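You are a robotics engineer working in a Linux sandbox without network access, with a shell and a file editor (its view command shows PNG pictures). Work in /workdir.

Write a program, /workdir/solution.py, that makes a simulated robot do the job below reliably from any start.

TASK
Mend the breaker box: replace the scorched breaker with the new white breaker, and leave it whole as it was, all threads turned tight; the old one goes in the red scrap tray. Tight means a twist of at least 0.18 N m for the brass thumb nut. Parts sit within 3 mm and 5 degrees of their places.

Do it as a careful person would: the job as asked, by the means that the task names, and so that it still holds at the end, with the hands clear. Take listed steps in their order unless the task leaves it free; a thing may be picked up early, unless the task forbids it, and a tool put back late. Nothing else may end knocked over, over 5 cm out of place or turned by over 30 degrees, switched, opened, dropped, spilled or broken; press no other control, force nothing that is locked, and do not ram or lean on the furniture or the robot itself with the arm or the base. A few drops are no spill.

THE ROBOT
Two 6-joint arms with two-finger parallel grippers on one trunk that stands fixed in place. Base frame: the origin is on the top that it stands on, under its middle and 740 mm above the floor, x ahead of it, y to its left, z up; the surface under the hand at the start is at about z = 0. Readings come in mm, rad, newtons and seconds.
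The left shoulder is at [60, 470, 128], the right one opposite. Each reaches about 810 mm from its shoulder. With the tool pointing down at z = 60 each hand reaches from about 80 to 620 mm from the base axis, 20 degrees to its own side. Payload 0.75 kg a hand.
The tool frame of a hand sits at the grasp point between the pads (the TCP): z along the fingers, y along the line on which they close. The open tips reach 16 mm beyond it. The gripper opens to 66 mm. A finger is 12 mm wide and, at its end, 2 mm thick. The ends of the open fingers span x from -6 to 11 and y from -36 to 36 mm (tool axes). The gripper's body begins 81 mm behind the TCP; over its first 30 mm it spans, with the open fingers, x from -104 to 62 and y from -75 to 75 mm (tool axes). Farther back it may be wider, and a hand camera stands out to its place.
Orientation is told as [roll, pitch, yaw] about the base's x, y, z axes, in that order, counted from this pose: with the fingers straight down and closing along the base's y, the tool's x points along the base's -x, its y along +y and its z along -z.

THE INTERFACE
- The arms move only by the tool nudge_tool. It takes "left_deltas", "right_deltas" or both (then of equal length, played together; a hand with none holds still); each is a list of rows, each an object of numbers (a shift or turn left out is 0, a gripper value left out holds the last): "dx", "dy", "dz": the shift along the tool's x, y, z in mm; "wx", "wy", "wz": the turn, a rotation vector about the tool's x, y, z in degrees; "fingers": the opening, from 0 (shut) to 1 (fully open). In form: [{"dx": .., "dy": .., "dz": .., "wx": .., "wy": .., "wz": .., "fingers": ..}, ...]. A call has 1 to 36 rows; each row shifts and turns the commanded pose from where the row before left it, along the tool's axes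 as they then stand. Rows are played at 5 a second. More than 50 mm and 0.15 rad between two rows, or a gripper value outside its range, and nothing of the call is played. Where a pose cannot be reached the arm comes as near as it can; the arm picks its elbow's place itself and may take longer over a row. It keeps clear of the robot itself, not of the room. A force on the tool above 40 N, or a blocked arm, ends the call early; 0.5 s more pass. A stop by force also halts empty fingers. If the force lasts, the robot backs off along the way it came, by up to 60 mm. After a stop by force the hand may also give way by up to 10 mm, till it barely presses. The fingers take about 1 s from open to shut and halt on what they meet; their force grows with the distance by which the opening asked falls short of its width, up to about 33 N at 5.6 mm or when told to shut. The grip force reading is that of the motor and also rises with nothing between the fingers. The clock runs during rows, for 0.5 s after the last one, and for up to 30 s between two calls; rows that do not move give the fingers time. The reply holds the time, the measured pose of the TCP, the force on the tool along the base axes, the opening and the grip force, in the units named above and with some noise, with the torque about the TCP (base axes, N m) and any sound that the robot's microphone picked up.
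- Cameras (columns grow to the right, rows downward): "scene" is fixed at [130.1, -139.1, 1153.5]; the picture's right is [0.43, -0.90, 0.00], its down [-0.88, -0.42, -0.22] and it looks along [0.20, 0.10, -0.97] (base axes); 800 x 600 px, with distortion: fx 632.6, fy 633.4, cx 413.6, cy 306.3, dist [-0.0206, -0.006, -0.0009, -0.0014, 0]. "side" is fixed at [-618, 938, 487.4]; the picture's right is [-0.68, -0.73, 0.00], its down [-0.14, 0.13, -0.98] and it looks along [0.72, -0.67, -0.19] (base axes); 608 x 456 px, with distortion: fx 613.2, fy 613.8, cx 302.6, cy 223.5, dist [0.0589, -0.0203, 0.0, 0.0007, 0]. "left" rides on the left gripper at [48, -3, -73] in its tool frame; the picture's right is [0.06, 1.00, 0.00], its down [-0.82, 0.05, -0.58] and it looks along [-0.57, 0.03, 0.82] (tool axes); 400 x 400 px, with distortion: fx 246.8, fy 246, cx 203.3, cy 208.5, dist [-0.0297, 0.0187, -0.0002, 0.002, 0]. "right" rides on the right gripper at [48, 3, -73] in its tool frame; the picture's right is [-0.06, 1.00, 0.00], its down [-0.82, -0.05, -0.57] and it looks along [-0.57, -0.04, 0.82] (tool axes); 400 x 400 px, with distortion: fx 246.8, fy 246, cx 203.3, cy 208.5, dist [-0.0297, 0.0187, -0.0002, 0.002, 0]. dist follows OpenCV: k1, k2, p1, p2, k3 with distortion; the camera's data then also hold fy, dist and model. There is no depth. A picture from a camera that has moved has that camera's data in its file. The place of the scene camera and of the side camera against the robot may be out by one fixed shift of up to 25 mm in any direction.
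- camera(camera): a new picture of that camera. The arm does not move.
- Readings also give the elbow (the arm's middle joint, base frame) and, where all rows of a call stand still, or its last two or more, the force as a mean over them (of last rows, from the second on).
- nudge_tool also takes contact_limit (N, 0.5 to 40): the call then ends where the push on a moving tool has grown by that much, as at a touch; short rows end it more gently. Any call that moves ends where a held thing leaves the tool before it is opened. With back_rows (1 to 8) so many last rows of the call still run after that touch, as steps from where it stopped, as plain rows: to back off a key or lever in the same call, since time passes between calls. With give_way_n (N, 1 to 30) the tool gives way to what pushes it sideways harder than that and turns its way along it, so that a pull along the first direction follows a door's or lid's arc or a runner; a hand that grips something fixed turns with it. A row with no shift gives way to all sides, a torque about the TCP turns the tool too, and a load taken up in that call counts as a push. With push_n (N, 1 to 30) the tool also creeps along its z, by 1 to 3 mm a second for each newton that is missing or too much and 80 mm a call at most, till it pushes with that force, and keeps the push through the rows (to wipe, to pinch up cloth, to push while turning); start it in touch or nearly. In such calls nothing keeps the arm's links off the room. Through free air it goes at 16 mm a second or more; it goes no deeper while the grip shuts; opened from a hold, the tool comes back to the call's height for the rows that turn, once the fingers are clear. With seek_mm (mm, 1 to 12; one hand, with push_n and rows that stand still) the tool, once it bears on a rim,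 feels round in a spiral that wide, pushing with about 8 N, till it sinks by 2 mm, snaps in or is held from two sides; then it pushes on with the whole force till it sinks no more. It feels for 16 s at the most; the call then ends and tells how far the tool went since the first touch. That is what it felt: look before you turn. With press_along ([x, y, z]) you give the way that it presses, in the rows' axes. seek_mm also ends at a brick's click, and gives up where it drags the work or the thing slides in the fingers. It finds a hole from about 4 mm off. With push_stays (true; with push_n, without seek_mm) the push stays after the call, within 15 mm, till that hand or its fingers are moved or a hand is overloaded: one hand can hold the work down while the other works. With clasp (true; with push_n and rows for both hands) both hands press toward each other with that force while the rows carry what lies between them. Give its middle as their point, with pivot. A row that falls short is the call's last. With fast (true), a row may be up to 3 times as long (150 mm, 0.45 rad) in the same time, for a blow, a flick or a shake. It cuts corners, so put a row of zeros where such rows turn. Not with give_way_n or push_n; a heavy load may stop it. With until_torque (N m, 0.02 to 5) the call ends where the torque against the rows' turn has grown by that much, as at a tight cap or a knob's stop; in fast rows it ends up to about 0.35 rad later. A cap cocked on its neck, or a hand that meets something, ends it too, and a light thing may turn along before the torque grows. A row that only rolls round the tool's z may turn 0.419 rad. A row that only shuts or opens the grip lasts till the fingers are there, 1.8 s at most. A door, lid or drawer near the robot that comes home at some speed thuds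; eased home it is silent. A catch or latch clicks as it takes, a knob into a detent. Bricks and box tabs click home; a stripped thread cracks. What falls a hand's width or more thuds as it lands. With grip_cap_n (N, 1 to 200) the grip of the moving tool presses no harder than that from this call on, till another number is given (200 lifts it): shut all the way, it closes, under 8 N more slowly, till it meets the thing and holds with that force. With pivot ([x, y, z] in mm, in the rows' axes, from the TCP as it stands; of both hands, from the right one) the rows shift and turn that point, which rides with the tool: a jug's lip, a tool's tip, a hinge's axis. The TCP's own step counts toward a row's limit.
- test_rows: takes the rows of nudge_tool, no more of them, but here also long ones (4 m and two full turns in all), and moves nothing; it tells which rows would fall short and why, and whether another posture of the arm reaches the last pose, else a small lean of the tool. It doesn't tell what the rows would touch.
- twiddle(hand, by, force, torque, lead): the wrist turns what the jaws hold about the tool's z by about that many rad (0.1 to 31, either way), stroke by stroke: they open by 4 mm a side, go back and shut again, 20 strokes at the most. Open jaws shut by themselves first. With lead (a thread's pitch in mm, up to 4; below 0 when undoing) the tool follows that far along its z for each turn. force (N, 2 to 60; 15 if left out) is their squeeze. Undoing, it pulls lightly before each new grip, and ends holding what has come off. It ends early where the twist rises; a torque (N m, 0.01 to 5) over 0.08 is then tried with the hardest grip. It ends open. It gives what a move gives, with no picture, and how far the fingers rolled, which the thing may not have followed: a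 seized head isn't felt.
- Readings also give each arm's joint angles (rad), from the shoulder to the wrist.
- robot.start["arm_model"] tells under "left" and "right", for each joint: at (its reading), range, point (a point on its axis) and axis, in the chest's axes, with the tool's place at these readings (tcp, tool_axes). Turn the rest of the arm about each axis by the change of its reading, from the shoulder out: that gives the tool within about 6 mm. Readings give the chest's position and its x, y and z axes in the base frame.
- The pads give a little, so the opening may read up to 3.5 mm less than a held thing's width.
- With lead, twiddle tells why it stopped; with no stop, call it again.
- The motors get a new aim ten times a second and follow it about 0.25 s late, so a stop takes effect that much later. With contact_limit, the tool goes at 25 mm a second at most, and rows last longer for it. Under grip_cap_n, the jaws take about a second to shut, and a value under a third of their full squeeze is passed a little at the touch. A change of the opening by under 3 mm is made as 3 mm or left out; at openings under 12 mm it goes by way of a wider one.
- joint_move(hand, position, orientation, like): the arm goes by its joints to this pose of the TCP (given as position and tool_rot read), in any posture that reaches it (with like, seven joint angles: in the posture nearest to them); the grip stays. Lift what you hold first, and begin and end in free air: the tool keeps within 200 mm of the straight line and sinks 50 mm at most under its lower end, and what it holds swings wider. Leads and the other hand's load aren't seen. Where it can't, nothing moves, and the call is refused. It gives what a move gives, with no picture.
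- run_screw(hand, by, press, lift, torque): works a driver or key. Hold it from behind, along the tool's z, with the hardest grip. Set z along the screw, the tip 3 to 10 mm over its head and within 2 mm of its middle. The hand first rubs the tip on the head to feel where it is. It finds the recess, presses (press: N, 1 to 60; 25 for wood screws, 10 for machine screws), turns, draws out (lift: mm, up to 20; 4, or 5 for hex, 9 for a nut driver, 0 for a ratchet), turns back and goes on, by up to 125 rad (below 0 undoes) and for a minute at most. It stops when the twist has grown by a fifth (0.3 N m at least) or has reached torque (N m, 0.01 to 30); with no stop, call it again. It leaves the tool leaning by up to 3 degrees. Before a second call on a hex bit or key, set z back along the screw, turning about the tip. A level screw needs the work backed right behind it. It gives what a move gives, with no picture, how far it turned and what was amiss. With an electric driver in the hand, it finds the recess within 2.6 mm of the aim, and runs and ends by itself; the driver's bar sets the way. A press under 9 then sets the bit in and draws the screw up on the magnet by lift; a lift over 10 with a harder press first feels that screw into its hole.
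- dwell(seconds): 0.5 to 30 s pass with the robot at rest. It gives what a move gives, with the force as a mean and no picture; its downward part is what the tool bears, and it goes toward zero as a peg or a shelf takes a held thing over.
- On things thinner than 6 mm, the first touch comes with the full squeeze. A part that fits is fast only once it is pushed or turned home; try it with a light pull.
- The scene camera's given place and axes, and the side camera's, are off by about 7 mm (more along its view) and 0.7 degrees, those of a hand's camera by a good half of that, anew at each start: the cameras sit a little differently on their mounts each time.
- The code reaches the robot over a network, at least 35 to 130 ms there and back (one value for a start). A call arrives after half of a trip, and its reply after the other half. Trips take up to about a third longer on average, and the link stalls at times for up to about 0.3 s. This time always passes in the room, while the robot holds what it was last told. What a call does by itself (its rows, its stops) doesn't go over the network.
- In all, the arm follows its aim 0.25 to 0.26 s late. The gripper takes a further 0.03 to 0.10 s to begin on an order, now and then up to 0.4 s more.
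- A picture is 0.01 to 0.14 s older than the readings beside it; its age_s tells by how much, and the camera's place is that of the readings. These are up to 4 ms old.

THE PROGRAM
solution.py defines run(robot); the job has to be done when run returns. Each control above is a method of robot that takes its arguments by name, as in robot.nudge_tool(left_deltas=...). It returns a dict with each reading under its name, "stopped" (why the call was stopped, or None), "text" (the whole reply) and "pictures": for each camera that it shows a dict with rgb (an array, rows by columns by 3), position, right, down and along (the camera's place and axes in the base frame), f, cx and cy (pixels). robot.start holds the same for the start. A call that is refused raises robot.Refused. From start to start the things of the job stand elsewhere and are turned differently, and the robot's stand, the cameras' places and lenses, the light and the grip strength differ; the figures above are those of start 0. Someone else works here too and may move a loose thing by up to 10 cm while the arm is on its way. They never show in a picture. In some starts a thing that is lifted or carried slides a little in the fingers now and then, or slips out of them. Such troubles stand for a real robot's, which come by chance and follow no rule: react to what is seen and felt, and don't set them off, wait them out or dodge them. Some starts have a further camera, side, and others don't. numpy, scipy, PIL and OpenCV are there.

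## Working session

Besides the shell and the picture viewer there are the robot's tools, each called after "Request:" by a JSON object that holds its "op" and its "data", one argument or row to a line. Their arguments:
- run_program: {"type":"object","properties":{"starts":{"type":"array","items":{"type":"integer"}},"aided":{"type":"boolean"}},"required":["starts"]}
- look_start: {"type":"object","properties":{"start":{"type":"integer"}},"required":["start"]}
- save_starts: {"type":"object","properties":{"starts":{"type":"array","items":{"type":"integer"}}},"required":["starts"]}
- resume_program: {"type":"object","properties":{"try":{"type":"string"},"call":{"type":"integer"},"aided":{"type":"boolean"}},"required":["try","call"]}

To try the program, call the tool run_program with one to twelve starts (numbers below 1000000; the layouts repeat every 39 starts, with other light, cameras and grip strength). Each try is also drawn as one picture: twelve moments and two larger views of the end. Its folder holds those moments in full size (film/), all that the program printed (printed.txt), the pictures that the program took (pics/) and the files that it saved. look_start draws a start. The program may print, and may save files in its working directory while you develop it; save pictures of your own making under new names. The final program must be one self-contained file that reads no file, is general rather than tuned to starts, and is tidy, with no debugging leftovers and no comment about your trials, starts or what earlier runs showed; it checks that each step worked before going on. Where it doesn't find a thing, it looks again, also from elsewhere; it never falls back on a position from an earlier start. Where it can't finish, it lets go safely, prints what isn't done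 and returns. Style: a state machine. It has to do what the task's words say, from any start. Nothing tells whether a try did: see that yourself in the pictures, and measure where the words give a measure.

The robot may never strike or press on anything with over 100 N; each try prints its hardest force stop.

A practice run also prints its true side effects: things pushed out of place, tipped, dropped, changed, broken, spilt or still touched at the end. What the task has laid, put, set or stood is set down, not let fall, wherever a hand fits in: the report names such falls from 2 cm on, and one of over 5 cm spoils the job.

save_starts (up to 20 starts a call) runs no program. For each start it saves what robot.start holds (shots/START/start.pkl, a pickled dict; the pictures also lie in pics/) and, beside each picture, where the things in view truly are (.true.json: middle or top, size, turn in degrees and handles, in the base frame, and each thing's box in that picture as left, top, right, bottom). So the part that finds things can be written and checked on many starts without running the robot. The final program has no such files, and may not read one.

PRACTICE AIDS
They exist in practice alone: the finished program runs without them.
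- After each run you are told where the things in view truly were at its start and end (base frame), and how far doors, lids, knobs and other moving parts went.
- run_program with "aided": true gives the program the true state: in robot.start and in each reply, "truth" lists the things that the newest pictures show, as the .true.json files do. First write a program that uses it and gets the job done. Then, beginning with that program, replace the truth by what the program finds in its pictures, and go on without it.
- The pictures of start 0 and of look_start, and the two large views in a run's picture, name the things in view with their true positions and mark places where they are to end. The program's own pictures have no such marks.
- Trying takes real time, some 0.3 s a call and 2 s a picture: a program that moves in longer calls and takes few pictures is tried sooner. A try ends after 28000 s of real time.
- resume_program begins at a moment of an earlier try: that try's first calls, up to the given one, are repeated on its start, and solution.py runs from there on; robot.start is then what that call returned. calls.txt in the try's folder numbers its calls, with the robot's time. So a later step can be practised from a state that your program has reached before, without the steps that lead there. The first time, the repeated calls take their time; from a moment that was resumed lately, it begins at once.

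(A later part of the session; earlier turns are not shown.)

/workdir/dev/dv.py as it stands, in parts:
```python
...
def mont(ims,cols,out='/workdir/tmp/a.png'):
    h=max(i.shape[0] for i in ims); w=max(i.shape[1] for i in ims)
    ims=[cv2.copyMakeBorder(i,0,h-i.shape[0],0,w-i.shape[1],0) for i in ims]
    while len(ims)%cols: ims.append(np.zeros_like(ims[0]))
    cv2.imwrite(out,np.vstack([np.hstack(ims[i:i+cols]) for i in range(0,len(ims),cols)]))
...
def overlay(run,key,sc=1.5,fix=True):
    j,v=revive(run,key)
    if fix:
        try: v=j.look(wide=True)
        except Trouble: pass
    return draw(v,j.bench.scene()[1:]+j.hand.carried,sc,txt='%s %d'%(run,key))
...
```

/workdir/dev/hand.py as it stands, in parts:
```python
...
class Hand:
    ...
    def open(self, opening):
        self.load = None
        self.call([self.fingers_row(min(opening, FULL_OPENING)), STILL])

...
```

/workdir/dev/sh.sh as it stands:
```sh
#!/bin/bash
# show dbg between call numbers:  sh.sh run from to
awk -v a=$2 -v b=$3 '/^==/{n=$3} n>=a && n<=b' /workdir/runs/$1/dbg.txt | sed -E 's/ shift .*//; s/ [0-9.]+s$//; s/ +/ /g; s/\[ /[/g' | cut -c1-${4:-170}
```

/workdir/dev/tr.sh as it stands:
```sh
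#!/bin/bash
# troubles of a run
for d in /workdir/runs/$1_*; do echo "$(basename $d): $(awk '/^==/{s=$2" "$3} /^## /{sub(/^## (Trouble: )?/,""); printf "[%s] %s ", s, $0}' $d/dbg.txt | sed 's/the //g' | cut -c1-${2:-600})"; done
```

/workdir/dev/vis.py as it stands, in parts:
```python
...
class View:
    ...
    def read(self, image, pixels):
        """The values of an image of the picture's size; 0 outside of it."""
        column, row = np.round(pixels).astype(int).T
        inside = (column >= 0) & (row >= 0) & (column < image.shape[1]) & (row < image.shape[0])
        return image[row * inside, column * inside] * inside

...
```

Request:
{"op": "run_program", "data": {
  "starts": [20,40,42,44,46,47,49,52,53,54,72,74],
  "aided": true
}}

```text
start 20: the program ran to its end; ended at 1147 s after 812 calls; force stops 0; side effects: none; picture: runs/025_start20/film.png
truly, at the start (base frame, mm): grey breaker cover middle [318.0, -45.0, 67.0], turned -90.0 degrees; grey main switch middle [318.0, -9.0, 57.0], turned -90.0 degrees; new white breaker middle [241.0, -190.0, 49.0], turned -71.0 degrees; cream lighting breaker middle [318.0, -81.0, 57.0], turned -90.0 degrees; orange busbar middle [349.0, -45.0, 70.0], turned -90.0 degrees; brass thumb nut middle [318.0, 36.0, 81.0], turned -90.0 degrees; brass thumb nut middle [318.0, -126.0, 81.0], turned -90.0 degrees; scorched breaker middle [318.0, -45.0, 57.0], turned -90.0 degrees; red scrap tray inside top [428.0, -365.0, 16.0], turned -90.0 degrees; wooden breaker case middle [318.0, -45.0, 51.0], turned -90.0 degrees; teal kit board middle [358.0, -45.0, 19.0], turned -90.0 degrees; red scrap tray middle [428.0, -365.0, 30.0], turned -90.0 degrees; breaker box leaflet middle [636.0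, -320.0, 133.0], turned -90.0 degrees; fuse board leaflet middle [636.0, 120.0, 133.0], turned -90.0 degrees
truly, at the end (base frame, mm): grey breaker cover middle [318.0, -44.0, 67.0], turned -90.0 degrees; grey main switch middle [317.0, -9.0, 57.0], turned -90.0 degrees; new white breaker middle [317.0, -45.0, 57.0], turned -90.0 degrees; cream lighting breaker middle [317.0, -81.0, 57.0], turned -90.0 degrees; orange busbar middle [349.0, -45.0, 70.0], turned -90.0 degrees; brass thumb nut middle [318.0, 36.0, 81.0], turned -27.0 degrees; brass thumb nut middle [317.0, -126.0, 81.0], turned 12.0 degrees; scorched breaker middle [432.0, -367.0, 53.0], turned -90.0 degrees; red scrap tray inside top [428.0, -365.0, 16.0], turned -90.0 degrees; blue wash tub middle [404.0, 510.0, 25.0], turned -90.0 degrees; red scrap tray middle [428.0, -365.0, 30.0], turned -90.0 degrees; stock carton middle [100.0, -770.0, 440.0], turned -180.0 degrees; breaker box leaflet middle [636.0, -320.0, 133.0], turned -90.0 degrees
The breaker box is mended. [troubles 0]

start 40: the program ran to its end; ended at 1473 s after 987 calls; force stops 0; side effects: none; picture: runs/025_start40/film.png
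truly, at the start (base frame, mm): grey breaker cover middle [318.0, -45.0, 67.0], turned -90.0 degrees; grey main switch middle [318.0, -9.0, 57.0], turned -90.0 degrees; new white breaker middle [458.0, -241.0, 49.0], turned -109.0 degrees; cream lighting breaker middle [318.0, -81.0, 57.0], turned -90.0 degrees; orange busbar middle [349.0, -45.0, 70.0], turned -90.0 degrees; brass thumb nut middle [318.0, 36.0, 81.0], turned -90.0 degrees; brass thumb nut middle [318.0, -126.0, 81.0], turned -90.0 degrees; scorched breaker middle [318.0, -45.0, 57.0], turned -90.0 degrees; red scrap tray inside top [428.0, -365.0, 16.0], turned -90.0 degrees; wooden breaker case middle [318.0, -45.0, 51.0], turned -90.0 degrees; teal kit board middle [358.0, -45.0, 19.0], turned -90.0 degrees; red scrap tray middle [428.0, -365.0, 30.0], turned -90.0 degrees; breaker box leaflet middle [636.0, -320.0, 133.0], turned -90.0 degrees; fuse board leaflet middle [636.0, 120.0, 133.0], turned -90.0 degrees
truly, at the end (base frame, mm): grey breaker cover middle [318.0, -44.0, 67.0], turned -90.0 degrees; grey main switch middle [317.0, -9.0, 57.0], turned -90.0 degrees; new white breaker middle [317.0, -45.0, 57.0], turned -90.0 degrees; cream lighting breaker middle [317.0, -81.0, 57.0], turned -90.0 degrees; orange busbar middle [348.0, -45.0, 70.0], turned -90.0 degrees; brass thumb nut middle [317.0, 36.0, 81.0], turned -59.0 degrees; brass thumb nut middle [317.0, -126.0, 81.0], turned 1.0 degrees; scorched breaker middle [427.0, -365.0, 53.0], turned -91.0 degrees; blue wash tub middle [404.0, 510.0, 25.0], turned -90.0 degrees; red scrap tray middle [428.0, -365.0, 30.0], turned -90.0 degrees; breaker box leaflet middle [636.0, -320.0, 133.0], turned -90.0 degrees; stock carton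 middle [100.0, -770.0, 440.0], turned -180.0 degrees; 6 A stock carton lid middle [100.0, -763.0, 472.0], turned to -0.0 degrees (shut 0.0, open 170.0)
truly, parts that move: 6 A stock carton lid turns from 0 (shut) to 170 (open) degrees: -0 at the start, -0 to -0 on the way, -0 at the end
The breaker box is mended. [troubles 6]

start 42: the program ran to its end; ended at 1205 s after 844 calls; force stops 0; side effects: none; picture: runs/025_start42/film.png
truly, at the start (base frame, mm): grey breaker cover middle [318.0, -45.0, 67.0], turned -90.0 degrees; grey main switch middle [318.0, -9.0, 57.0], turned -90.0 degrees; new white breaker middle [464.0, -202.0, 49.0], turned 151.0 degrees; cream lighting breaker middle [318.0, -81.0, 57.0], turned -90.0 degrees; orange busbar middle [349.0, -45.0, 70.0], turned -90.0 degrees; brass thumb nut middle [318.0, 36.0, 81.0], turned -90.0 degrees; brass thumb nut middle [318.0, -126.0, 81.0], turned -90.0 degrees; scorched breaker middle [318.0, -45.0, 57.0], turned -90.0 degrees; red scrap tray inside top [322.0, -268.0, 16.0], turned -113.0 degrees; red scrap tray middle [322.0, -268.0, 30.0], turned -113.0 degrees; blue wash tub middle [404.0, 510.0, 25.0], turned -90.0 degrees; grey t-shirt middle [496.0, 507.0, 29.0], its own corners (two of the hem, then the upper outer ends) [[411.0, 506.0, 6.0], [494.0, 474.0, 18.0], [474.0, 607.0, 5.0], [481.0, 433.0, 5.0]], the middle of its top edge [563.0, 594.0, 7.0], 19% lying open; green t-shirt middle [276.0, 507.0, 29.0], its own corners (two of the hem, then the upper outer ends) [[191.0, 506.0, 6.0], [274.0, 474.0, 18.0], [254.0, 607.0, 5.0], [261.0, 433.0, 5.0]], the middle of its top edge [343.0, 594.0, 7.0], 19% lying open; breaker box leaflet middle [636.0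, -320.0, 133.0], turned -90.0 degrees; wooden breaker case middle [318.0, -45.0, 51.0], turned -90.0 degrees; teal kit board middle [358.0, -45.0, 19.0], turned -90.0 degrees
truly, at the end (base frame, mm): grey breaker cover middle [318.0, -44.0, 67.0], turned -90.0 degrees; grey main switch middle [317.0, -9.0, 57.0], turned -90.0 degrees; new white breaker middle [317.0, -45.0, 57.0], turned -90.0 degrees; cream lighting breaker middle [317.0, -81.0, 57.0], turned -90.0 degrees; orange busbar middle [348.0, -45.0, 70.0], turned -90.0 degrees; brass thumb nut middle [317.0, 36.0, 81.0], turned -101.0 degrees; brass thumb nut middle [317.0, -126.0, 81.0], turned 58.0 degrees; scorched breaker middle [318.0, -269.0, 53.0], turned -91.0 degrees; red scrap tray inside top [322.0, -268.0, 16.0], turned -113.0 degrees; green t-shirt middle [276.0, 507.0, 29.0], its own corners (two of the hem, then the upper outer ends) [[191.0, 506.0, 6.0], [274.0, 474.0, 18.0], [254.0, 607.0, 5.0], [261.0, 433.0, 5.0]], the middle of its top edge [343.0, 594.0, 7.0], 19% lying open; blue wash tub middle [404.0, 510.0, 25.0], turned -90.0 degrees; red scrap tray middle [322.0, -268.0, 30.0], turned -113.0 degrees; grey t-shirt middle [496.0, 507.0, 29.0], its own corners (two of the hem, then the upper outer ends) [[411.0, 506.0, 6.0], [494.0, 474.0, 18.0], [474.0, 607.0, 5.0], [481.0, 433.0, 5.0]], the middle of its top edge [563.0, 594.0, 7.0], 19% lying open; breaker box leaflet middle [636.0, -320.0, 133.0], turned -90.0 degrees; stock carton middle [100.0, -770.0, 440.0], turned -180.0 degrees; 6 A stock carton lid middle [100.0, -763.0, 472.0], turned to -0.0 degrees (shut 0.0, open 170.0)
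truly, parts that move: 6 A stock carton lid turns from 0 (shut) to 170 (open) degrees: -0 at the start, -0 to -0 on the way, -0 at the end
The breaker box is mended. [troubles 1]

start 44: the program ran to its end; ended at 1200 s after 826 calls; force stops 0; side effects: none; picture: runs/025_start44/film.png
truly, at the start (base frame, mm): grey breaker cover middle [318.0, -45.0, 67.0], turned -90.0 degrees; grey main switch middle [318.0, -9.0, 57.0], turned -90.0 degrees; new white breaker middle [460.0, -156.0, 49.0], turned -52.0 degrees; cream lighting breaker middle [318.0, -81.0, 57.0], turned -90.0 degrees; orange busbar middle [349.0, -45.0, 70.0], turned -90.0 degrees; brass thumb nut middle [318.0, 36.0, 81.0], turned -90.0 degrees; brass thumb nut middle [318.0, -126.0, 81.0], turned -90.0 degrees; scorched breaker middle [318.0, -45.0, 57.0], turned -90.0 degrees; red scrap tray inside top [428.0, -365.0, 16.0], turned -90.0 degrees; wooden breaker case middle [318.0, -45.0, 51.0], turned -90.0 degrees; teal kit board middle [358.0, -45.0, 19.0], turned -90.0 degrees; red scrap tray middle [428.0, -365.0, 30.0], turned -90.0 degrees; breaker box leaflet middle [636.0, -320.0, 133.0], turned -90.0 degrees; fuse board leaflet middle [636.0, 120.0, 133.0], turned -90.0 degrees
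truly, at the end (base frame, mm): grey breaker cover middle [318.0, -45.0, 67.0], turned -90.0 degrees; grey main switch middle [317.0, -8.0, 57.0], turned -90.0 degrees; new white breaker middle [317.0, -44.0, 57.0], turned -90.0 degrees; cream lighting breaker middle [318.0, -80.0, 57.0], turned -90.0 degrees; orange busbar middle [349.0, -44.0, 70.0], turned -90.0 degrees; brass thumb nut middle [317.0, 37.0, 81.0], turned -68.0 degrees; brass thumb nut middle [318.0, -125.0, 81.0], turned 7.0 degrees; scorched breaker middle [425.0, -365.0, 53.0], turned -91.0 degrees; red scrap tray inside top [428.0, -365.0, 16.0], turned -90.0 degrees; green t-shirt middle [277.0, 507.0, 29.0], its own corners (two of the hem, then the upper outer ends) [[191.0, 506.0, 6.0], [275.0, 474.0, 18.0], [254.0, 606.0, 5.0], [261.0, 433.0, 5.0]], the middle of its top edge [343.0, 594.0, 7.0], 19% lying open; blue wash tub middle [404.0, 510.0, 25.0], turned -90.0 degrees; red scrap tray middle [428.0, -365.0, 30.0], turned -90.0 degrees; grey t-shirt middle [497.0, 507.0, 29.0], its own corners (two of the hem, then the upper outer ends) [[411.0, 506.0, 6.0], [495.0, 474.0, 18.0], [474.0, 606.0, 5.0], [481.0, 433.0, 5.0]], the middle of its top edge [563.0, 594.0, 7.0], 19% lying open; breaker box leaflet middle [636.0, -320.0, 133.0], turned -90.0 degrees; stock carton middle [100.0, -770.0, 440.0], turned -180.0 degrees; 6 A stock carton lid middle [100.0, -763.0, 472.0], turned to -0.0 degrees (shut 0.0, open 170.0)
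truly, parts that move: 6 A stock carton lid turns from 0 (shut) to 170 (open) degrees: -0 at the start, -0 to -0 on the way, -0 at the end
The breaker box is mended. [troubles 0]

start 46: the program ran to its end; ended at 1233 s after 853 calls; force stops 0; side effects: none; picture: runs/025_start46/film.png
truly, at the start (base frame, mm): grey breaker cover middle [318.0, -45.0, 67.0], turned -90.0 degrees; grey main switch middle [318.0, -9.0, 57.0], turned -90.0 degrees; new white breaker middle [434.0, -209.0, 49.0], turned 69.0 degrees; cream lighting breaker middle [318.0, -81.0, 57.0], turned -90.0 degrees; orange busbar middle [349.0, -45.0, 70.0], turned -90.0 degrees; brass thumb nut middle [318.0, 36.0, 81.0], turned -90.0 degrees; brass thumb nut middle [318.0, -126.0, 81.0], turned -90.0 degrees; scorched breaker middle [318.0, -45.0, 57.0], turned -90.0 degrees; red scrap tray inside top [428.0, -365.0, 16.0], turned -90.0 degrees; wooden breaker case middle [318.0, -45.0, 51.0], turned -90.0 degrees; teal kit board middle [358.0, -45.0, 19.0], turned -90.0 degrees; red scrap tray middle [428.0, -365.0, 30.0], turned -90.0 degrees; breaker box leaflet middle [636.0, -320.0, 133.0], turned -90.0 degrees; fuse board leaflet middle [636.0, 120.0, 133.0], turned -90.0 degrees
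truly, at the end (base frame, mm): grey breaker cover middle [317.0, -44.0, 67.0], turned -90.0 degrees; grey main switch middle [317.0, -9.0, 57.0], turned -90.0 degrees; new white breaker middle [317.0, -45.0, 57.0], turned -90.0 degrees; cream lighting breaker middle [317.0, -81.0, 57.0], turned -90.0 degrees; orange busbar middle [348.0, -45.0, 70.0], turned -90.0 degrees; brass thumb nut middle [317.0, 36.0, 81.0], turned -99.0 degrees; brass thumb nut middle [317.0, -126.0, 81.0], turned -31.0 degrees; scorched breaker middle [427.0, -366.0, 53.0], turned -90.0 degrees; red scrap tray inside top [428.0, -365.0, 16.0], turned -90.0 degrees; blue wash tub middle [404.0, 510.0, 25.0], turned -90.0 degrees; red scrap tray middle [428.0, -365.0, 30.0], turned -90.0 degrees; breaker box leaflet middle [636.0, -320.0, 133.0], turned -90.0 degrees; stock carton middle [100.0, -770.0, 440.0], turned -180.0 degrees
The breaker box is mended. [troubles 0]

start 47: the program ran to its end; ended at 1261 s after 914 calls; force stops 0; side effects: none; picture: runs/025_start47/film.png
truly, at the start (base frame, mm): grey breaker cover middle [318.0, -45.0, 67.0], turned -90.0 degrees; grey main switch middle [318.0, -9.0, 57.0], turned -90.0 degrees; new white breaker middle [374.0, -250.0, 49.0], turned -71.0 degrees; cream lighting breaker middle [318.0, -81.0, 57.0], turned -90.0 degrees; orange busbar middle [349.0, -45.0, 70.0], turned -90.0 degrees; brass thumb nut middle [318.0, 36.0, 81.0], turned -90.0 degrees; brass thumb nut middle [318.0, -126.0, 81.0], turned -90.0 degrees; scorched breaker middle [318.0, -45.0, 57.0], turned -90.0 degrees; red scrap tray inside top [428.0, -365.0, 16.0], turned -90.0 degrees; grey t-shirt middle [496.0, 507.0, 29.0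], its own corners (two of the hem, then the upper outer ends) [[411.0, 506.0, 6.0], [494.0, 474.0, 18.0], [474.0, 607.0, 5.0], [481.0, 433.0, 5.0]], the middle of its top edge [563.0, 594.0, 7.0], 19% lying open; blue wash tub middle [404.0, 510.0, 25.0], turned -90.0 degrees; green t-shirt middle [276.0, 507.0, 29.0], its own corners (two of the hem, then the upper outer ends) [[191.0, 506.0, 6.0], [274.0, 474.0, 18.0], [254.0, 607.0, 5.0], [261.0, 433.0, 5.0]], the middle of its top edge [343.0, 594.0, 7.0], 19% lying open; red scrap tray middle [428.0, -365.0, 30.0], turned -90.0 degrees; wooden breaker case middle [318.0, -45.0, 51.0], turned -90.0 degrees; teal kit board middle [358.0, -45.0, 19.0], turned -90.0 degrees; breaker box leaflet middle [636.0, -320.0, 133.0], turned -90.0 degrees
truly, at the end (base frame, mm): grey breaker cover middle [317.0, -43.0, 67.0], turned -90.0 degrees; grey main switch middle [318.0, -8.0, 57.0], turned -90.0 degrees; new white breaker middle [317.0, -44.0, 57.0], turned -90.0 degrees; cream lighting breaker middle [317.0, -80.0, 57.0], turned -90.0 degrees; orange busbar middle [348.0, -44.0, 70.0], turned -89.0 degrees; brass thumb nut middle [317.0, 37.0, 81.0], turned -51.0 degrees; brass thumb nut middle [318.0, -125.0, 81.0], turned -19.0 degrees; scorched breaker middle [427.0, -364.0, 53.0], turned -90.0 degrees; red scrap tray inside top [428.0, -365.0, 16.0], turned -90.0 degrees; green t-shirt middle [276.0, 507.0, 29.0], its own corners (two of the hem, then the upper outer ends) [[191.0, 506.0, 6.0], [274.0, 474.0, 18.0], [254.0, 607.0, 5.0], [261.0, 433.0, 5.0]], the middle of its top edge [343.0, 594.0, 7.0], 19% lying open; blue wash tub middle [404.0, 510.0, 25.0], turned -90.0 degrees; red scrap tray middle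 [428.0, -365.0, 30.0], turned -90.0 degrees; grey t-shirt middle [496.0, 507.0, 29.0], its own corners (two of the hem, then the upper outer ends) [[411.0, 506.0, 6.0], [494.0, 474.0, 18.0], [474.0, 607.0, 5.0], [481.0, 433.0, 5.0]], the middle of its top edge [563.0, 594.0, 7.0], 19% lying open; breaker box leaflet middle [636.0, -320.0, 133.0], turned -90.0 degrees; stock carton middle [100.0, -770.0, 440.0], turned -180.0 degrees; 6 A stock carton lid middle [100.0, -763.0, 472.0], turned to -0.0 degrees (shut 0.0, open 170.0)
truly, parts that move: 6 A stock carton lid turns from 0 (shut) to 170 (open) degrees: -0 at the start, -0 to -0 on the way, -0 at the end
The breaker box is mended. [troubles 1]

start 49: the program ran to its end; ended at 1246 s after 840 calls; force stops 0; side effects: none; picture: runs/025_start49/film.png
truly, at the start (base frame, mm): grey breaker cover middle [318.0, -45.0, 67.0], turned -90.0 degrees; grey main switch middle [318.0, -9.0, 57.0], turned -90.0 degrees; new white breaker middle [460.0, -138.0, 49.0], turned -18.0 degrees; cream lighting breaker middle [318.0, -81.0, 57.0], turned -90.0 degrees; orange busbar middle [349.0, -45.0, 70.0], turned -90.0 degrees; brass thumb nut middle [318.0, 36.0, 81.0], turned -90.0 degrees; brass thumb nut middle [318.0, -126.0, 81.0], turned -90.0 degrees; scorched breaker middle [318.0, -45.0, 57.0], turned -90.0 degrees; red scrap tray inside top [428.0, -365.0, 16.0], turned -90.0 degrees; wooden breaker case middle [318.0, -45.0, 51.0], turned -90.0 degrees; teal kit board middle [358.0, -45.0, 19.0], turned -90.0 degrees; red scrap tray middle [428.0, -365.0, 30.0], turned -90.0 degrees; breaker box leaflet middle [636.0, -320.0, 133.0], turned -90.0 degrees; fuse board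 leaflet middle [636.0, 120.0, 133.0], turned -90.0 degrees
truly, at the end (base frame, mm): grey breaker cover middle [318.0, -43.0, 67.0], turned -90.0 degrees; grey main switch middle [317.0, -8.0, 57.0], turned -90.0 degrees; new white breaker middle [317.0, -44.0, 57.0], turned -90.0 degrees; cream lighting breaker middle [317.0, -80.0, 57.0], turned -90.0 degrees; orange busbar middle [348.0, -44.0, 70.0], turned -90.0 degrees; brass thumb nut middle [317.0, 37.0, 81.0], turned -35.0 degrees; brass thumb nut middle [318.0, -125.0, 81.0], turned -23.0 degrees; scorched breaker middle [426.0, -365.0, 53.0], turned -90.0 degrees; red scrap tray inside top [428.0, -365.0, 16.0], turned -90.0 degrees; green t-shirt middle [276.0, 507.0, 29.0], its own corners (two of the hem, then the upper outer ends) [[191.0, 506.0, 6.0], [274.0, 474.0, 18.0], [254.0, 607.0, 5.0], [261.0, 433.0, 5.0]], the middle of its top edge [343.0, 594.0, 7.0], 19% lying open; red scrap tray middle [428.0, -365.0, 30.0], turned -90.0 degrees; blue wash tub middle [404.0, 510.0, 25.0], turned -90.0 degrees; breaker box leaflet middle [636.0, -320.0, 133.0], turned -90.0 degrees; stock carton middle [100.0, -770.0, 440.0], turned -180.0 degrees; 6 A stock carton lid middle [100.0, -763.0, 472.0], turned to -0.0 degrees (shut 0.0, open 170.0)
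truly, parts that move: 6 A stock carton lid turns from 0 (shut) to 170 (open) degrees: -0 at the start, -0 to -0 on the way, -0 at the end
The breaker box is mended. [troubles 0]

start 52: the program ran to its end; ended at 1106 s after 821 calls; force stops 0; side effects: none; picture: runs/025_start52/film.png
truly, at the start (base frame, mm): grey breaker cover middle [318.0, -45.0, 67.0], turned -90.0 degrees; grey main switch middle [318.0, -9.0, 57.0], turned -90.0 degrees; new white breaker middle [412.0, -223.0, 49.0], turned 71.0 degrees; cream lighting breaker middle [318.0, -81.0, 57.0], turned -90.0 degrees; orange busbar middle [349.0, -45.0, 70.0], turned -90.0 degrees; brass thumb nut middle [318.0, 36.0, 81.0], turned -90.0 degrees; brass thumb nut middle [318.0, -126.0, 81.0], turned -90.0 degrees; scorched breaker middle [318.0, -45.0, 57.0], turned -90.0 degrees; red scrap tray inside top [428.0, -365.0, 16.0], turned -90.0 degrees; grey t-shirt middle [497.0, 507.0, 29.0], its own corners (two of the hem, then the upper outer ends) [[411.0, 506.0, 6.0], [495.0, 474.0, 18.0], [474.0, 606.0, 5.0], [481.0, 433.0, 5.0]], the middle of its top edge [563.0, 594.0, 7.0], 19% lying open; blue wash tub middle [404.0, 510.0, 25.0], turned -90.0 degrees; red scrap tray middle [428.0, -365.0, 30.0], turned -90.0 degrees; green t-shirt middle [277.0, 507.0, 29.0], its own corners (two of the hem, then the upper outer ends) [[191.0, 506.0, 6.0], [275.0, 474.0, 18.0], [254.0, 606.0, 5.0], [261.0, 433.0, 5.0]], the middle of its top edge [343.0, 594.0, 7.0], 19% lying open; breaker box leaflet middle [636.0, -320.0, 133.0], turned -90.0 degrees
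truly, at the end (base frame, mm): grey breaker cover middle [318.0, -45.0, 67.0], turned -90.0 degrees; grey main switch middle [317.0, -10.0, 57.0], turned -90.0 degrees; new white breaker middle [317.0, -46.0, 57.0], turned -90.0 degrees; cream lighting breaker middle [317.0, -82.0, 57.0], turned -90.0 degrees; orange busbar middle [349.0, -46.0, 70.0], turned -90.0 degrees; brass thumb nut middle [317.0, 35.0, 81.0], turned -41.0 degrees; brass thumb nut middle [317.0, -127.0, 81.0], turned 5.0 degrees; scorched breaker middle [426.0, -368.0, 53.0], turned -90.0 degrees; red scrap tray inside top [428.0, -365.0, 16.0], turned -90.0 degrees; green t-shirt middle [277.0, 507.0, 29.0], its own corners (two of the hem, then the upper outer ends) [[191.0, 506.0, 6.0], [275.0, 474.0, 18.0], [254.0, 606.0, 5.0], [261.0, 433.0, 5.0]], the middle of its top edge [343.0, 594.0, 7.0], 19% lying open; red scrap tray middle [428.0, -365.0, 30.0], turned -90.0 degrees; blue wash tub middle [404.0, 510.0, 25.0], turned -90.0 degrees; grey t-shirt middle [497.0, 507.0, 29.0], its own corners (two of the hem, then the upper outer ends) [[411.0, 506.0, 6.0], [495.0, 474.0, 18.0], [474.0, 606.0, 5.0], [481.0, 433.0, 5.0]], the middle of its top edge [563.0, 594.0, 7.0], 19% lying open; breaker box leaflet middle [636.0, -320.0, 133.0], turned -90.0 degrees; stock carton middle [100.0, -770.0, 440.0], turned -180.0 degrees; 6 A stock carton lid middle [100.0, -763.0, 472.0], turned to -0.0 degrees (shut 0.0, open 170.0)
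truly, parts that move: 6 A stock carton lid turns from 0 (shut) to 170 (open) degrees: -0 at the start, -0 to -0 on the way, -0 at the end
The breaker box is mended. [troubles 0]

start 53: the program ran to its end; ended at 1305 s after 931 calls; force stops 0; side effects: none; picture: runs/025_start53/film.png
truly, at the start (base frame, mm): grey breaker cover middle [318.0, -45.0, 67.0], turned -90.0 degrees; grey main switch middle [318.0, -9.0, 57.0], turned -90.0 degrees; new white breaker middle [460.0, -132.0, 49.0], turned -127.0 degrees; cream lighting breaker middle [318.0, -81.0, 57.0], turned -90.0 degrees; orange busbar middle [349.0, -45.0, 70.0], turned -90.0 degrees; brass thumb nut middle [318.0, 36.0, 81.0], turned -90.0 degrees; brass thumb nut middle [318.0, -126.0, 81.0], turned -90.0 degrees; scorched breaker middle [318.0, -45.0, 57.0], turned -90.0 degrees; red scrap tray inside top [428.0, -365.0, 16.0], turned -90.0 degrees; wooden breaker case middle [318.0, -45.0, 51.0], turned -90.0 degrees; teal kit board middle [358.0, -45.0, 19.0], turned -90.0 degrees; red scrap tray middle [428.0, -365.0, 30.0], turned -90.0 degrees; breaker box leaflet middle [636.0, -320.0, 133.0], turned -90.0 degrees; fuse board leaflet middle [636.0, 120.0, 133.0], turned -90.0 degrees
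truly, at the end (base frame, mm): grey breaker cover middle [318.0, -44.0, 67.0], turned -90.0 degrees; grey main switch middle [317.0, -9.0, 57.0], turned -90.0 degrees; new white breaker middle [317.0, -45.0, 57.0], turned -90.0 degrees; cream lighting breaker middle [317.0, -81.0, 57.0], turned -90.0 degrees; orange busbar middle [348.0, -45.0, 70.0], turned -90.0 degrees; brass thumb nut middle [317.0, 36.0, 81.0], turned -95.0 degrees; brass thumb nut middle [317.0, -126.0, 81.0], turned -32.0 degrees; scorched breaker middle [428.0, -368.0, 53.0], turned -90.0 degrees; red scrap tray inside top [428.0, -365.0, 16.0], turned -90.0 degrees; green t-shirt middle [277.0, 507.0, 29.0], its own corners (two of the hem, then the upper outer ends) [[191.0, 506.0, 6.0], [275.0, 474.0, 18.0], [254.0, 606.0, 5.0], [261.0, 433.0, 5.0]], the middle of its top edge [343.0, 594.0, 7.0], 19% lying open; blue wash tub middle [404.0, 510.0, 25.0], turned -90.0 degrees; red scrap tray middle [428.0, -365.0, 30.0], turned -90.0 degrees; breaker box leaflet middle [636.0, -320.0, 133.0], turned -90.0 degrees; stock carton middle [100.0, -770.0, 440.0], turned -180.0 degrees; 6 A stock carton lid middle [100.0, -763.0, 472.0], turned to -0.0 degrees (shut 0.0, open 170.0)
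truly, parts that move: 6 A stock carton lid turns from 0 (shut) to 170 (open) degrees: -0 at the start, -0 to -0 on the way, -0 at the end
The breaker box is mended. [troubles 3]

start 54: the program ran to its end; ended at 1108 s after 798 calls; force stops 0; side effects: none; picture: runs/025_start54/film.png
truly, at the start (base frame, mm): grey breaker cover middle [318.0, -45.0, 67.0], turned -90.0 degrees; grey main switch middle [318.0, -9.0, 57.0], turned -90.0 degrees; new white breaker middle [456.0, -203.0, 49.0], turned -26.0 degrees; cream lighting breaker middle [318.0, -81.0, 57.0], turned -90.0 degrees; orange busbar middle [349.0, -45.0, 70.0], turned -90.0 degrees; brass thumb nut middle [318.0, 36.0, 81.0], turned -90.0 degrees; brass thumb nut middle [318.0, -126.0, 81.0], turned -90.0 degrees; scorched breaker middle [318.0, -45.0, 57.0], turned -90.0 degrees; red scrap tray inside top [428.0, -365.0, 16.0], turned -90.0 degrees; wooden breaker case middle [318.0, -45.0, 51.0], turned -90.0 degrees; teal kit board middle [358.0, -45.0, 19.0], turned -90.0 degrees; red scrap tray middle [428.0, -365.0, 30.0], turned -90.0 degrees; breaker box leaflet middle [636.0, -320.0, 133.0], turned -90.0 degrees; fuse board leaflet middle [636.0, 120.0, 133.0], turned -90.0 degrees
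truly, at the end (base frame, mm): grey breaker cover middle [318.0, -44.0, 67.0], turned -90.0 degrees; grey main switch middle [317.0, -9.0, 57.0], turned -90.0 degrees; new white breaker middle [317.0, -45.0, 57.0], turned -90.0 degrees; cream lighting breaker middle [317.0, -81.0, 57.0], turned -90.0 degrees; orange busbar middle [348.0, -45.0, 70.0], turned -90.0 degrees; brass thumb nut middle [317.0, 36.0, 81.0], turned -2.0 degrees; brass thumb nut middle [317.0, -126.0, 81.0], turned -31.0 degrees; scorched breaker middle [428.0, -367.0, 53.0], turned -90.0 degrees; red scrap tray inside top [428.0, -365.0, 16.0], turned -90.0 degrees; blue wash tub middle [404.0, 510.0, 25.0], turned -90.0 degrees; red scrap tray middle [428.0, -365.0, 30.0], turned -90.0 degrees; breaker box leaflet middle [636.0, -320.0, 133.0], turned -90.0 degrees
The breaker box is mended. [troubles 0]

start 72: the program ran to its end; ended at 1264 s after 908 calls; force stops 0; side effects: none; picture: runs/025_start72/film.png
truly, at the start (base frame, mm): grey breaker cover middle [318.0, -95.0, 67.0], turned -90.0 degrees; grey main switch middle [318.0, -59.0, 57.0], turned -90.0 degrees; new white breaker middle [266.0, -237.0, 49.0], turned 84.0 degrees; cream lighting breaker middle [318.0, -131.0, 57.0], turned -90.0 degrees; orange busbar middle [349.0, -95.0, 70.0], turned -90.0 degrees; brass thumb nut middle [318.0, -14.0, 81.0], turned -90.0 degrees; brass thumb nut middle [318.0, -176.0, 81.0], turned -90.0 degrees; scorched breaker middle [318.0, -95.0, 57.0], turned -90.0 degrees; red scrap tray inside top [397.0, -308.0, 16.0], turned -168.0 degrees; blue wash tub middle [404.0, 460.0, 25.0], turned -90.0 degrees; grey t-shirt middle [497.0, 457.0, 29.0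], its own corners (two of the hem, then the upper outer ends) [[411.0, 456.0, 6.0], [495.0, 424.0, 18.0], [474.0, 556.0, 5.0], [481.0, 383.0, 5.0]], the middle of its top edge [563.0, 544.0, 7.0], 19% lying open; green t-shirt middle [277.0, 457.0, 29.0], its own corners (two of the hem, then the upper outer ends) [[191.0, 456.0, 6.0], [275.0, 424.0, 18.0], [254.0, 556.0, 5.0], [261.0, 383.0, 5.0]], the middle of its top edge [343.0, 544.0, 7.0], 19% lying open; red scrap tray middle [397.0, -308.0, 30.0], turned -168.0 degrees; wooden breaker case middle [318.0, -95.0, 51.0], turned -90.0 degrees; teal kit board middle [358.0, -95.0, 19.0], turned -90.0 degrees; breaker box leaflet middle [636.0, -370.0, 133.0], turned -90.0 degrees
truly, at the end (base frame, mm): grey breaker cover middle [318.0, -96.0, 67.0], turned -90.0 degrees; grey main switch middle [317.0, -60.0, 57.0], turned -90.0 degrees; new white breaker middle [317.0, -96.0, 57.0], turned -90.0 degrees; cream lighting breaker middle [317.0, -132.0, 57.0], turned -90.0 degrees; orange busbar middle [348.0, -96.0, 70.0], turned -90.0 degrees; brass thumb nut middle [317.0, -15.0, 81.0], turned 65.0 degrees; brass thumb nut middle [317.0, -177.0, 81.0], turned 25.0 degrees; scorched breaker middle [396.0, -309.0, 53.0], turned -90.0 degrees; red scrap tray inside top [397.0, -308.0, 16.0], turned -168.0 degrees; green t-shirt middle [277.0, 457.0, 29.0], its own corners (two of the hem, then the upper outer ends) [[191.0, 456.0, 6.0], [275.0, 424.0, 18.0], [254.0, 556.0, 5.0], [261.0, 383.0, 5.0]], the middle of its top edge [343.0, 544.0, 7.0], 19% lying open; blue wash tub middle [404.0, 460.0, 25.0], turned -90.0 degrees; red scrap tray middle [397.0, -308.0, 30.0], turned -168.0 degrees; grey t-shirt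 middle [497.0, 457.0, 29.0], its own corners (two of the hem, then the upper outer ends) [[411.0, 456.0, 6.0], [495.0, 424.0, 18.0], [474.0, 556.0, 5.0], [481.0, 383.0, 5.0]], the middle of its top edge [563.0, 544.0, 7.0], 19% lying open; breaker box leaflet middle [636.0, -370.0, 133.0], turned -90.0 degrees; wooden breaker case middle [317.0, -96.0, 51.0], turned -90.0 degrees
The breaker box is mended. [troubles 2]

start 74: the program ran to its end; ended at 1411 s after 1039 calls; force stops 0; side effects: none; picture: runs/025_start74/film.png
truly, at the start (base frame, mm): grey breaker cover middle [318.0, -45.0, 67.0], turned -90.0 degrees; grey main switch middle [318.0, -9.0, 57.0], turned -90.0 degrees; new white breaker middle [460.0, -67.0, 49.0], turned 37.0 degrees; cream lighting breaker middle [318.0, -81.0, 57.0], turned -90.0 degrees; orange busbar middle [349.0, -45.0, 70.0], turned -90.0 degrees; brass thumb nut middle [318.0, 36.0, 81.0], turned -90.0 degrees; brass thumb nut middle [318.0, -126.0, 81.0], turned -90.0 degrees; scorched breaker middle [318.0, -45.0, 57.0], turned -90.0 degrees; red scrap tray inside top [324.0, -267.0, 16.0], turned -27.0 degrees; red scrap tray middle [324.0, -267.0, 30.0], turned -27.0 degrees; wooden breaker case middle [318.0, -45.0, 51.0], turned -90.0 degrees; teal kit board middle [358.0, -45.0, 19.0], turned -90.0 degrees; fuse board leaflet middle [636.0, 120.0, 133.0], turned -90.0 degrees; breaker box leaflet middle [636.0, -320.0, 133.0], turned -90.0 degrees
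truly, at the end (base frame, mm): grey breaker cover middle [317.0, -45.0, 67.0], turned -89.0 degrees; grey main switch middle [317.0, -8.0, 57.0], turned -90.0 degrees; new white breaker middle [317.0, -44.0, 57.0], turned -90.0 degrees; cream lighting breaker middle [317.0, -80.0, 57.0], turned -90.0 degrees; orange busbar middle [349.0, -44.0, 70.0], turned -90.0 degrees; brass thumb nut middle [317.0, 37.0, 81.0], turned -47.0 degrees; brass thumb nut middle [317.0, -125.0, 81.0], turned 8.0 degrees; scorched breaker middle [322.0, -269.0, 53.0], turned -90.0 degrees; red scrap tray inside top [324.0, -267.0, 16.0], turned -27.0 degrees; green t-shirt middle [277.0, 507.0, 29.0], its own corners (two of the hem, then the upper outer ends) [[191.0, 506.0, 6.0], [275.0, 474.0, 18.0], [254.0, 606.0, 5.0], [261.0, 433.0, 5.0]], the middle of its top edge [343.0, 594.0, 7.0], 19% lying open; blue wash tub middle [404.0, 510.0, 25.0], turned -90.0 degrees; red scrap tray middle [324.0, -267.0, 30.0], turned -27.0 degrees; grey t-shirt middle [497.0, 507.0, 29.0], its own corners (two of the hem, then the upper outer ends) [[411.0, 506.0, 6.0], [495.0, 474.0, 18.0], [474.0, 606.0, 5.0], [481.0, 433.0, 5.0]], the middle of its top edge [563.0, 594.0, 7.0], 19% lying open; breaker box leaflet middle [636.0, -320.0, 133.0], turned -90.0 degrees; stock carton middle [100.0, -770.0, 440.0], turned -180.0 degrees; 6 A stock carton lid middle [100.0, -763.0, 472.0], turned to -0.0 degrees (shut 0.0, open 170.0)
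truly, parts that move: 6 A stock carton lid turns from 0 (shut) to 170 (open) degrees: -0 at the start, -0 to -0 on the way, -0 at the end
The breaker box is mended. [troubles 5]
```

```bash
cd /workdir; dev/tr.sh 025 900 | sed 's/stopped in row [0-9]* (\(right\|left\) hand)://g; s/; commanded pose is now measured one//g' | grep -v ": \[report"
```

```text
025_start40: [park:busbar 350] busbar is not where it was. [take:busbar 379] busbar cannot be gripped as it lies. [take:busbar 388] busbar is not where it was. [take:busbar 409] busbar cannot be gripped as it lies. [take:busbar 423] busbar is not where it was. [take:busbar 445] busbar is not where it was. [report: 987] The breaker box is mended. 
025_start42: [take:left 596] left thumb nut is not where it was. [report: 844] The breaker box is mended. 
025_start47: [take:left 675] left thumb nut is not where it was. [report: 914] The breaker box is mended. 
025_start53: [take:new 284] new breaker is not where it was. [insert:busbar 412] busbar does not go into its place. [take:cover 483] cover is not where it was. [report: 931] The breaker box is mended. 
025_start72: [take:cover 421] cover is not where it was. [insert:cover 447] cover does not go into its place. [report: 908] The breaker box is mended. 
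025_start74: [lift:scorched 274] right hand was stopped:  held thing left tool. [insert:cover 452] cover does not go into its place. [insert:cover 488] cover does not go into its place. [insert:cover 524] cover does not go into its place. [insert:cover 561] cover does not go into its place. [report: 1039] The breaker box is mended. 
```

```bash
cd /workdir; dev/sh.sh 025_start40 338 470 190 | grep -v " box 0" | cut -c1-175
```

```text
== lift:busbar 348 t 549.4
 350 busbar 0.62 43 [0. 0. 1.2 -0. 0. 0. ]
 350 busbar 0.94 68 [-2. -0. -0.5 0.4 7.5 0.4] tilt 32
 true [([186.0, -1.0, 34.0], -90.0, 31)]
== park:busbar 350 t 551.4
 spot [179.5 -6.3 0. ] tilt 6 hand 26
 353 busbar 0.89 64 [-0. 0. 0.1 -0. -0. 0. ]
 355 busbar 0.93 67 [0. 0. -0. 0. -0. -0.]
 push 2 {'rows': 10} d [0.1 0. -7.2] F [-0.5 -8.6 5. ] at [-168.9 41.1 -56. 0.1 6.1 0.3]
 push 2 d [3.5 -0.2 0. ] F [-1.4 -6. 6.5] at [-165.4 40.8 -56. -0. 6.1 0.2]
 364 busbar 0.24 24 [-2.9 1.7 -2.9 -0.1 5.1 -0.5] tilt 11
## Trouble: the busbar is not where it was.
 true [([185.0, -3.0, 12.0], -90.0, 35)]
== recover:busbar 364 t 577.3
 true [([185.0, -3.0, 12.0], -90.0, 35)]
== search:busbar 367 t 583.5
 371 busbar 0.45 18 [-0. -0.1 -1.7 0. -0. 0.1]
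 371 detect busbar 0.74 64 (array([185.2, -3.3, 9. ]), 2, 27) [([185.0, -3.0, 12.0], -90.0, 35)]
 374 busbar 0.00 0 [0. 0. 0. 0. 0. 0.]
 374 detect busbar 0.83 136 (array([182.9, -5.5, 17.4]), 1, 6) [([185.0, -3.0, 12.0], -90.0, 35)]
 true [([185.0, -3.0, 12.0], -90.0, 35)]
== take:busbar 374 t 599.1
 grip right lean 0 True open 53.0 tilt 6 yaw 1
 378 busbar 0.99 95 [-5.7 2.4 -3.3 2.3 32.2 0.3] tilt 37
== take:busbar 379 t 614.6
## Trouble: the busbar cannot be gripped as it lies.
== recover:busbar 379 t 614.6
 true [([185.0, -3.0, 12.0], -90.0, 35)]
== search:busbar 382 t 619.7
 385 busbar 0.44 21 [-0.1 -0.2 -1.6 0.1 -0. 0. ]
 385 detect busbar 0.87 114 (array([182. , -3. , 10.4]), 0, 7) [([185.0, -3.0, 12.0], -90.0, 35)]
 388 busbar 0.00 0 [0. 0. 0. 0. 0. 0.]
 388 detect busbar 0.87 85 (array([183.9, -4.1, 11.4]), 0, 35) [([185.0, -3.0, 12.0], -90.0, 35)]
 true [([185.0, -3.0, 12.0], -90.0, 35)]
== take:busbar 388 t 630.5
 grip right lean -60 False open 53.0 tilt 25 yaw 0
 392 busbar 0.47 45 [0.7 0.1 0.8 0.2 -3.3 0.5] tilt 32
 394 busbar 0.43 46 [-1.9 0.2 0.4 0.4 5. -0.5] tilt 37
## Trouble: the busbar is not where it was.
== recover:busbar 394 t 643.3
 true [([185.0, -3.0, 12.0], -90.0, 35)]
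== search:busbar 397 t 649.3
 401 busbar 0.46 28 [0.1 -0.5 -1.9 0.1 0. -0. ]
 401 detect busbar 0.83 111 (array([182.1, -3.5, 11.9]), 0, 7) [([185.0, -3.0, 12.0], -90.0, 35)]
 404 busbar 0.00 0 [0. 0. 0. 0. 0. 0.]
 404 detect busbar 0.86 92 (array([182.8, -5.5, 17.8]), 0, 7) [([185.0, -3.0, 12.0], -90.0, 35)]
 true [([185.0, -3.0, 12.0], -90.0, 35)]
== take:busbar 404 t 662.5
 grip right lean 0 True open 53.0 tilt 7 yaw 0
 408 busbar 0.99 95 [-5.2 2.4 -3.7 2.4 30.9 0.4] tilt 37
== take:busbar 409 t 679.2
## Trouble: the busbar cannot be gripped as it lies.
== recover:busbar 409 t 679.2
 true [([185.0, -3.0, 12.0], -90.0, 35)]
== search:busbar 412 t 683.9
 415 busbar 0.43 26 [0.1 -0.5 -1.9 0.1 0. 0. ]
 415 detect busbar 0.86 80 (array([182.1, -3.1, 11.3]), 0, 6) [([185.0, -3.0, 12.0], -90.0, 35)]
 418 busbar 0.00 0 [0. 0. 0. 0. 0. 0.]
 418 detect busbar 0.82 79 (array([186.3, -16.3, 32.1]), -1, 33) [([185.0, -3.0, 12.0], -90.0, 35)]
 true [([185.0, -3.0, 12.0], -90.0, 35)]
== take:busbar 418 t 695.0
 grip right lean -28 False open 53.0 tilt 17 yaw 3
 422 busbar 0.67 80 [6.7 18.7 -6. -1. -36.9 -5.9] tilt 21
== take:busbar 423 t 706.8
 grip right lean 0 True open 53.0 tilt 21 yaw -1
 428 busbar 0.54 64 [1.4 -0.4 -0.8 -0.7 -11.3 -4.4] tilt 29
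 430 busbar 0.13 12 [-3.3 0.5 0.7 0.6 7.4 -2.9] tilt 23
## Trouble: the busbar is not where it was.
== recover:busbar 430 t 714.6
 true [([185.0, -3.0, 12.0], -90.0, 35)]
== search:busbar 433 t 720.8
 437 busbar 0.44 17 [-0.1 -0.2 -1.7 0.1 0. 0. ]
 437 detect busbar 0.85 86 (array([182.7, -3.3, 17.4]), 0, 10) [([185.0, -3.0, 12.0], -90.0, 35)]
 440 busbar 0.00 0 [0. 0. 0. 0. 0. 0.]
 440 detect busbar 0.75 76 (array([183. , -14.5, 19.4]), 0, 10) [([185.0, -3.0, 12.0], -90.0, 35)]
 true [([185.0, -3.0, 12.0], -90.0, 35)]
== take:busbar 440 t 733.2
 grip right lean -4 True open 53.0 tilt 8 yaw -0
 444 busbar 0.89 85 [-6.1 7.6 -5.4 -6.4 31.1 -0.9] tilt 37
== take:busbar 445 t 749.7
 grip right lean -60 False open 46.0 tilt 23 yaw 1
 450 busbar 0.52 52 [2.2 0.3 0. -1.3 -5. -1.1] tilt 32
 452 busbar 0.42 45 [-1.3 -0.1 0.2 0.3 4.6 -0.7] tilt 37
## Trouble: the busbar is not where it was.
== recover:busbar 452 t 759.4
 true [([185.0, -3.0, 12.0], -90.0, 35)]
== search:busbar 455 t 765.5
 459 busbar 0.44 27 [-0.1 -0.5 -1.7 0.2 -0. 0.1]
 459 detect busbar 0.86 115 (array([181.9, -3.6, 11.5]), 0, 7) [([185.0, -3.0, 12.0], -90.0, 35)]
 462 busbar 0.00 0 [0. 0. 0. 0. 0. 0.]
 462 detect busbar 0.82 77 (array([184.6, -8.5, 19.3]), -1, 33) [([185.0, -3.0, 12.0], -90.0, 35)]
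 true [([185.0, -3.0, 12.0], -90.0, 35)]
== take:busbar 462 t 778.0
 grip right lean -32 False open 53.0 tilt 8 yaw 1
 466 busbar 0.92 89 [1.2 7. -5.6 5.3 4.9 2.4] tilt 37
 468 busbar 0.99 96 [0.2 -0. -0.1 1.3 0.3 1.5] tilt 37
 471 busbar 0.95 88 [0.2 0.5 0. -0. 0.2 -0. ] tilt 38
```

```bash
cd /workdir; dev/sh.sh 025_start40 471 540 190 | grep -v " box 0" | grep -E "==|true|push|spot|grip|sink" | cut -c1-150; dev/sh.sh 025_start40 222 236 150 | grep -E "==|true|push|spot|grip"; dev/sh.sh 025_start40 330 340 150 | grep -v "box 0"; echo; echo "tilts after first parking / at retake:"; for d in runs/02[45]_*; do awk '/^== /{s=$2} s=="park:busbar" && /true/{gsub(/[][(),]/," "); printf "%s/%s(%s) ", $2,$4,$6}' $d/dbg.txt; echo -n "| "; done; cat > tmp/v2.py <<'E'
exec(open('/workdir/dev/dv.py').read())
mont([overlay('025_start40',k,1.0) for k in (355,364,374,378,392,394)],3)
E
python3 tmp/v2.py
```

```text
== lift:busbar 472 t 799.9
 true [([185.0, -2.0, 30.0], -90.0, 35)]
== park:busbar 474 t 801.9
 spot [179.5 -6.3 0. ] tilt 6 hand 26
 push 2 {'rows': 10} d [0.4 0.4 -7.7] F [-0.7 -1.6 6. ] at [-167.3 39.8 -55.3 -0.1 5.9 0.1]
 push 2 d [2.2 0.6 -0.2] F [-2.7 -2. 5.3] at [-165.1 40.3 -55.5 -0.2 5.9 0.7]
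 true [([187.0, -4.0, 13.0], -90.0, 19)]
== take:busbar 487 t 826.3
 grip right lean -20 False open 53.0 tilt 0 yaw 0
== lift:busbar 500 t 843.8
 true [([186.0, -4.0, 34.0], -90.0, 19)]
== park:busbar 502 t 845.8
 spot [179.5 -6.3 0. ] tilt 6 hand 14
 push 2 {'rows': 10} d [0.1 0.1 -7.3] F [-0.5 3.5 7.1] at [-167.5 41.2 -55.4 0.2 5.9 0. ]
 push 2 d [3.8 -0.7 -0.4] F [-3.9 -5.3 6.1] at [-163.7 40.4 -55.8 0.1 5.9 0.4]
 true [([187.0, -5.0, 14.0], -90.0, 6)]
== take:busbar 516 t 870.1
 grip right lean 0 True open 53.0 tilt 7 yaw 0
== lift:busbar 533 t 889.3
 true [([187.0, -3.0, 35.0], -90.0, 6)]
== insert:busbar 535 t 891.3
 sink True 2 [0.7 0.1 13.7 -0.2 -0.1 -0.1] [-0.2 0.8 3.4 -0.9 0.8 -0.1] [-1.1 0. 2. ]
 true [([349.0, -45.0, 73.0], -90.0, 1)]
== take:scorched 235 t 413.9
 grip right lean 0 True open 58.5 tilt 0 yaw 90
== take:busbar 331 t 528.2
 grip right lean -24 False open 53.0 tilt 0 yaw 0
 335 busbar 1.00 99 [-0.2 0.1 0.1 -0.1 0.6 -0.1] tilt 25
 337 busbar 0.97 95 [0.1 0. -0.1 0. -0.1 0. ] tilt 25
 339 busbar 0.97 85 [-0.1 0.6 -0.1 0.2 0.3 0. ] tilt 25
 settle 8 [0.5 -0.7 2.4 0.1 0.4 -0.1]

tilts after first parking / at retake:
186.0/14.0(6) | 186.0/14.0(5) | 187.0/13.0(19) 187.0/14.0(5) | 187.0/14.0(11) | 187.0/14.0(9) | 187.0/14.0(7) | 187.0/14.0(13) | 187.0/14.0(7) | 186.0/13.0(28) 186.0/13.0(23) | 186.0/14.0(5) | 187.0/14.0(5) | 186.0/14.0(5) | 187.0/14.0(9) | 186.0/13.0(23) 185.0/12.0(35) 187.0/13.0(19) 187.0/14.0(6) | 186.0/14.0(5) | 187.0/14.0(11) | 186.0/14.0(4) | 187.0/14.0(9) | 187.0/14.0(5) | 187.0/14.0(12) | 187.0/14.0(17) 187.0/14.0(17) | 187.0/14.0(5) | 187.0/13.0(20) 187.0/14.0(9) | 187.0/14.0(11) | 
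```

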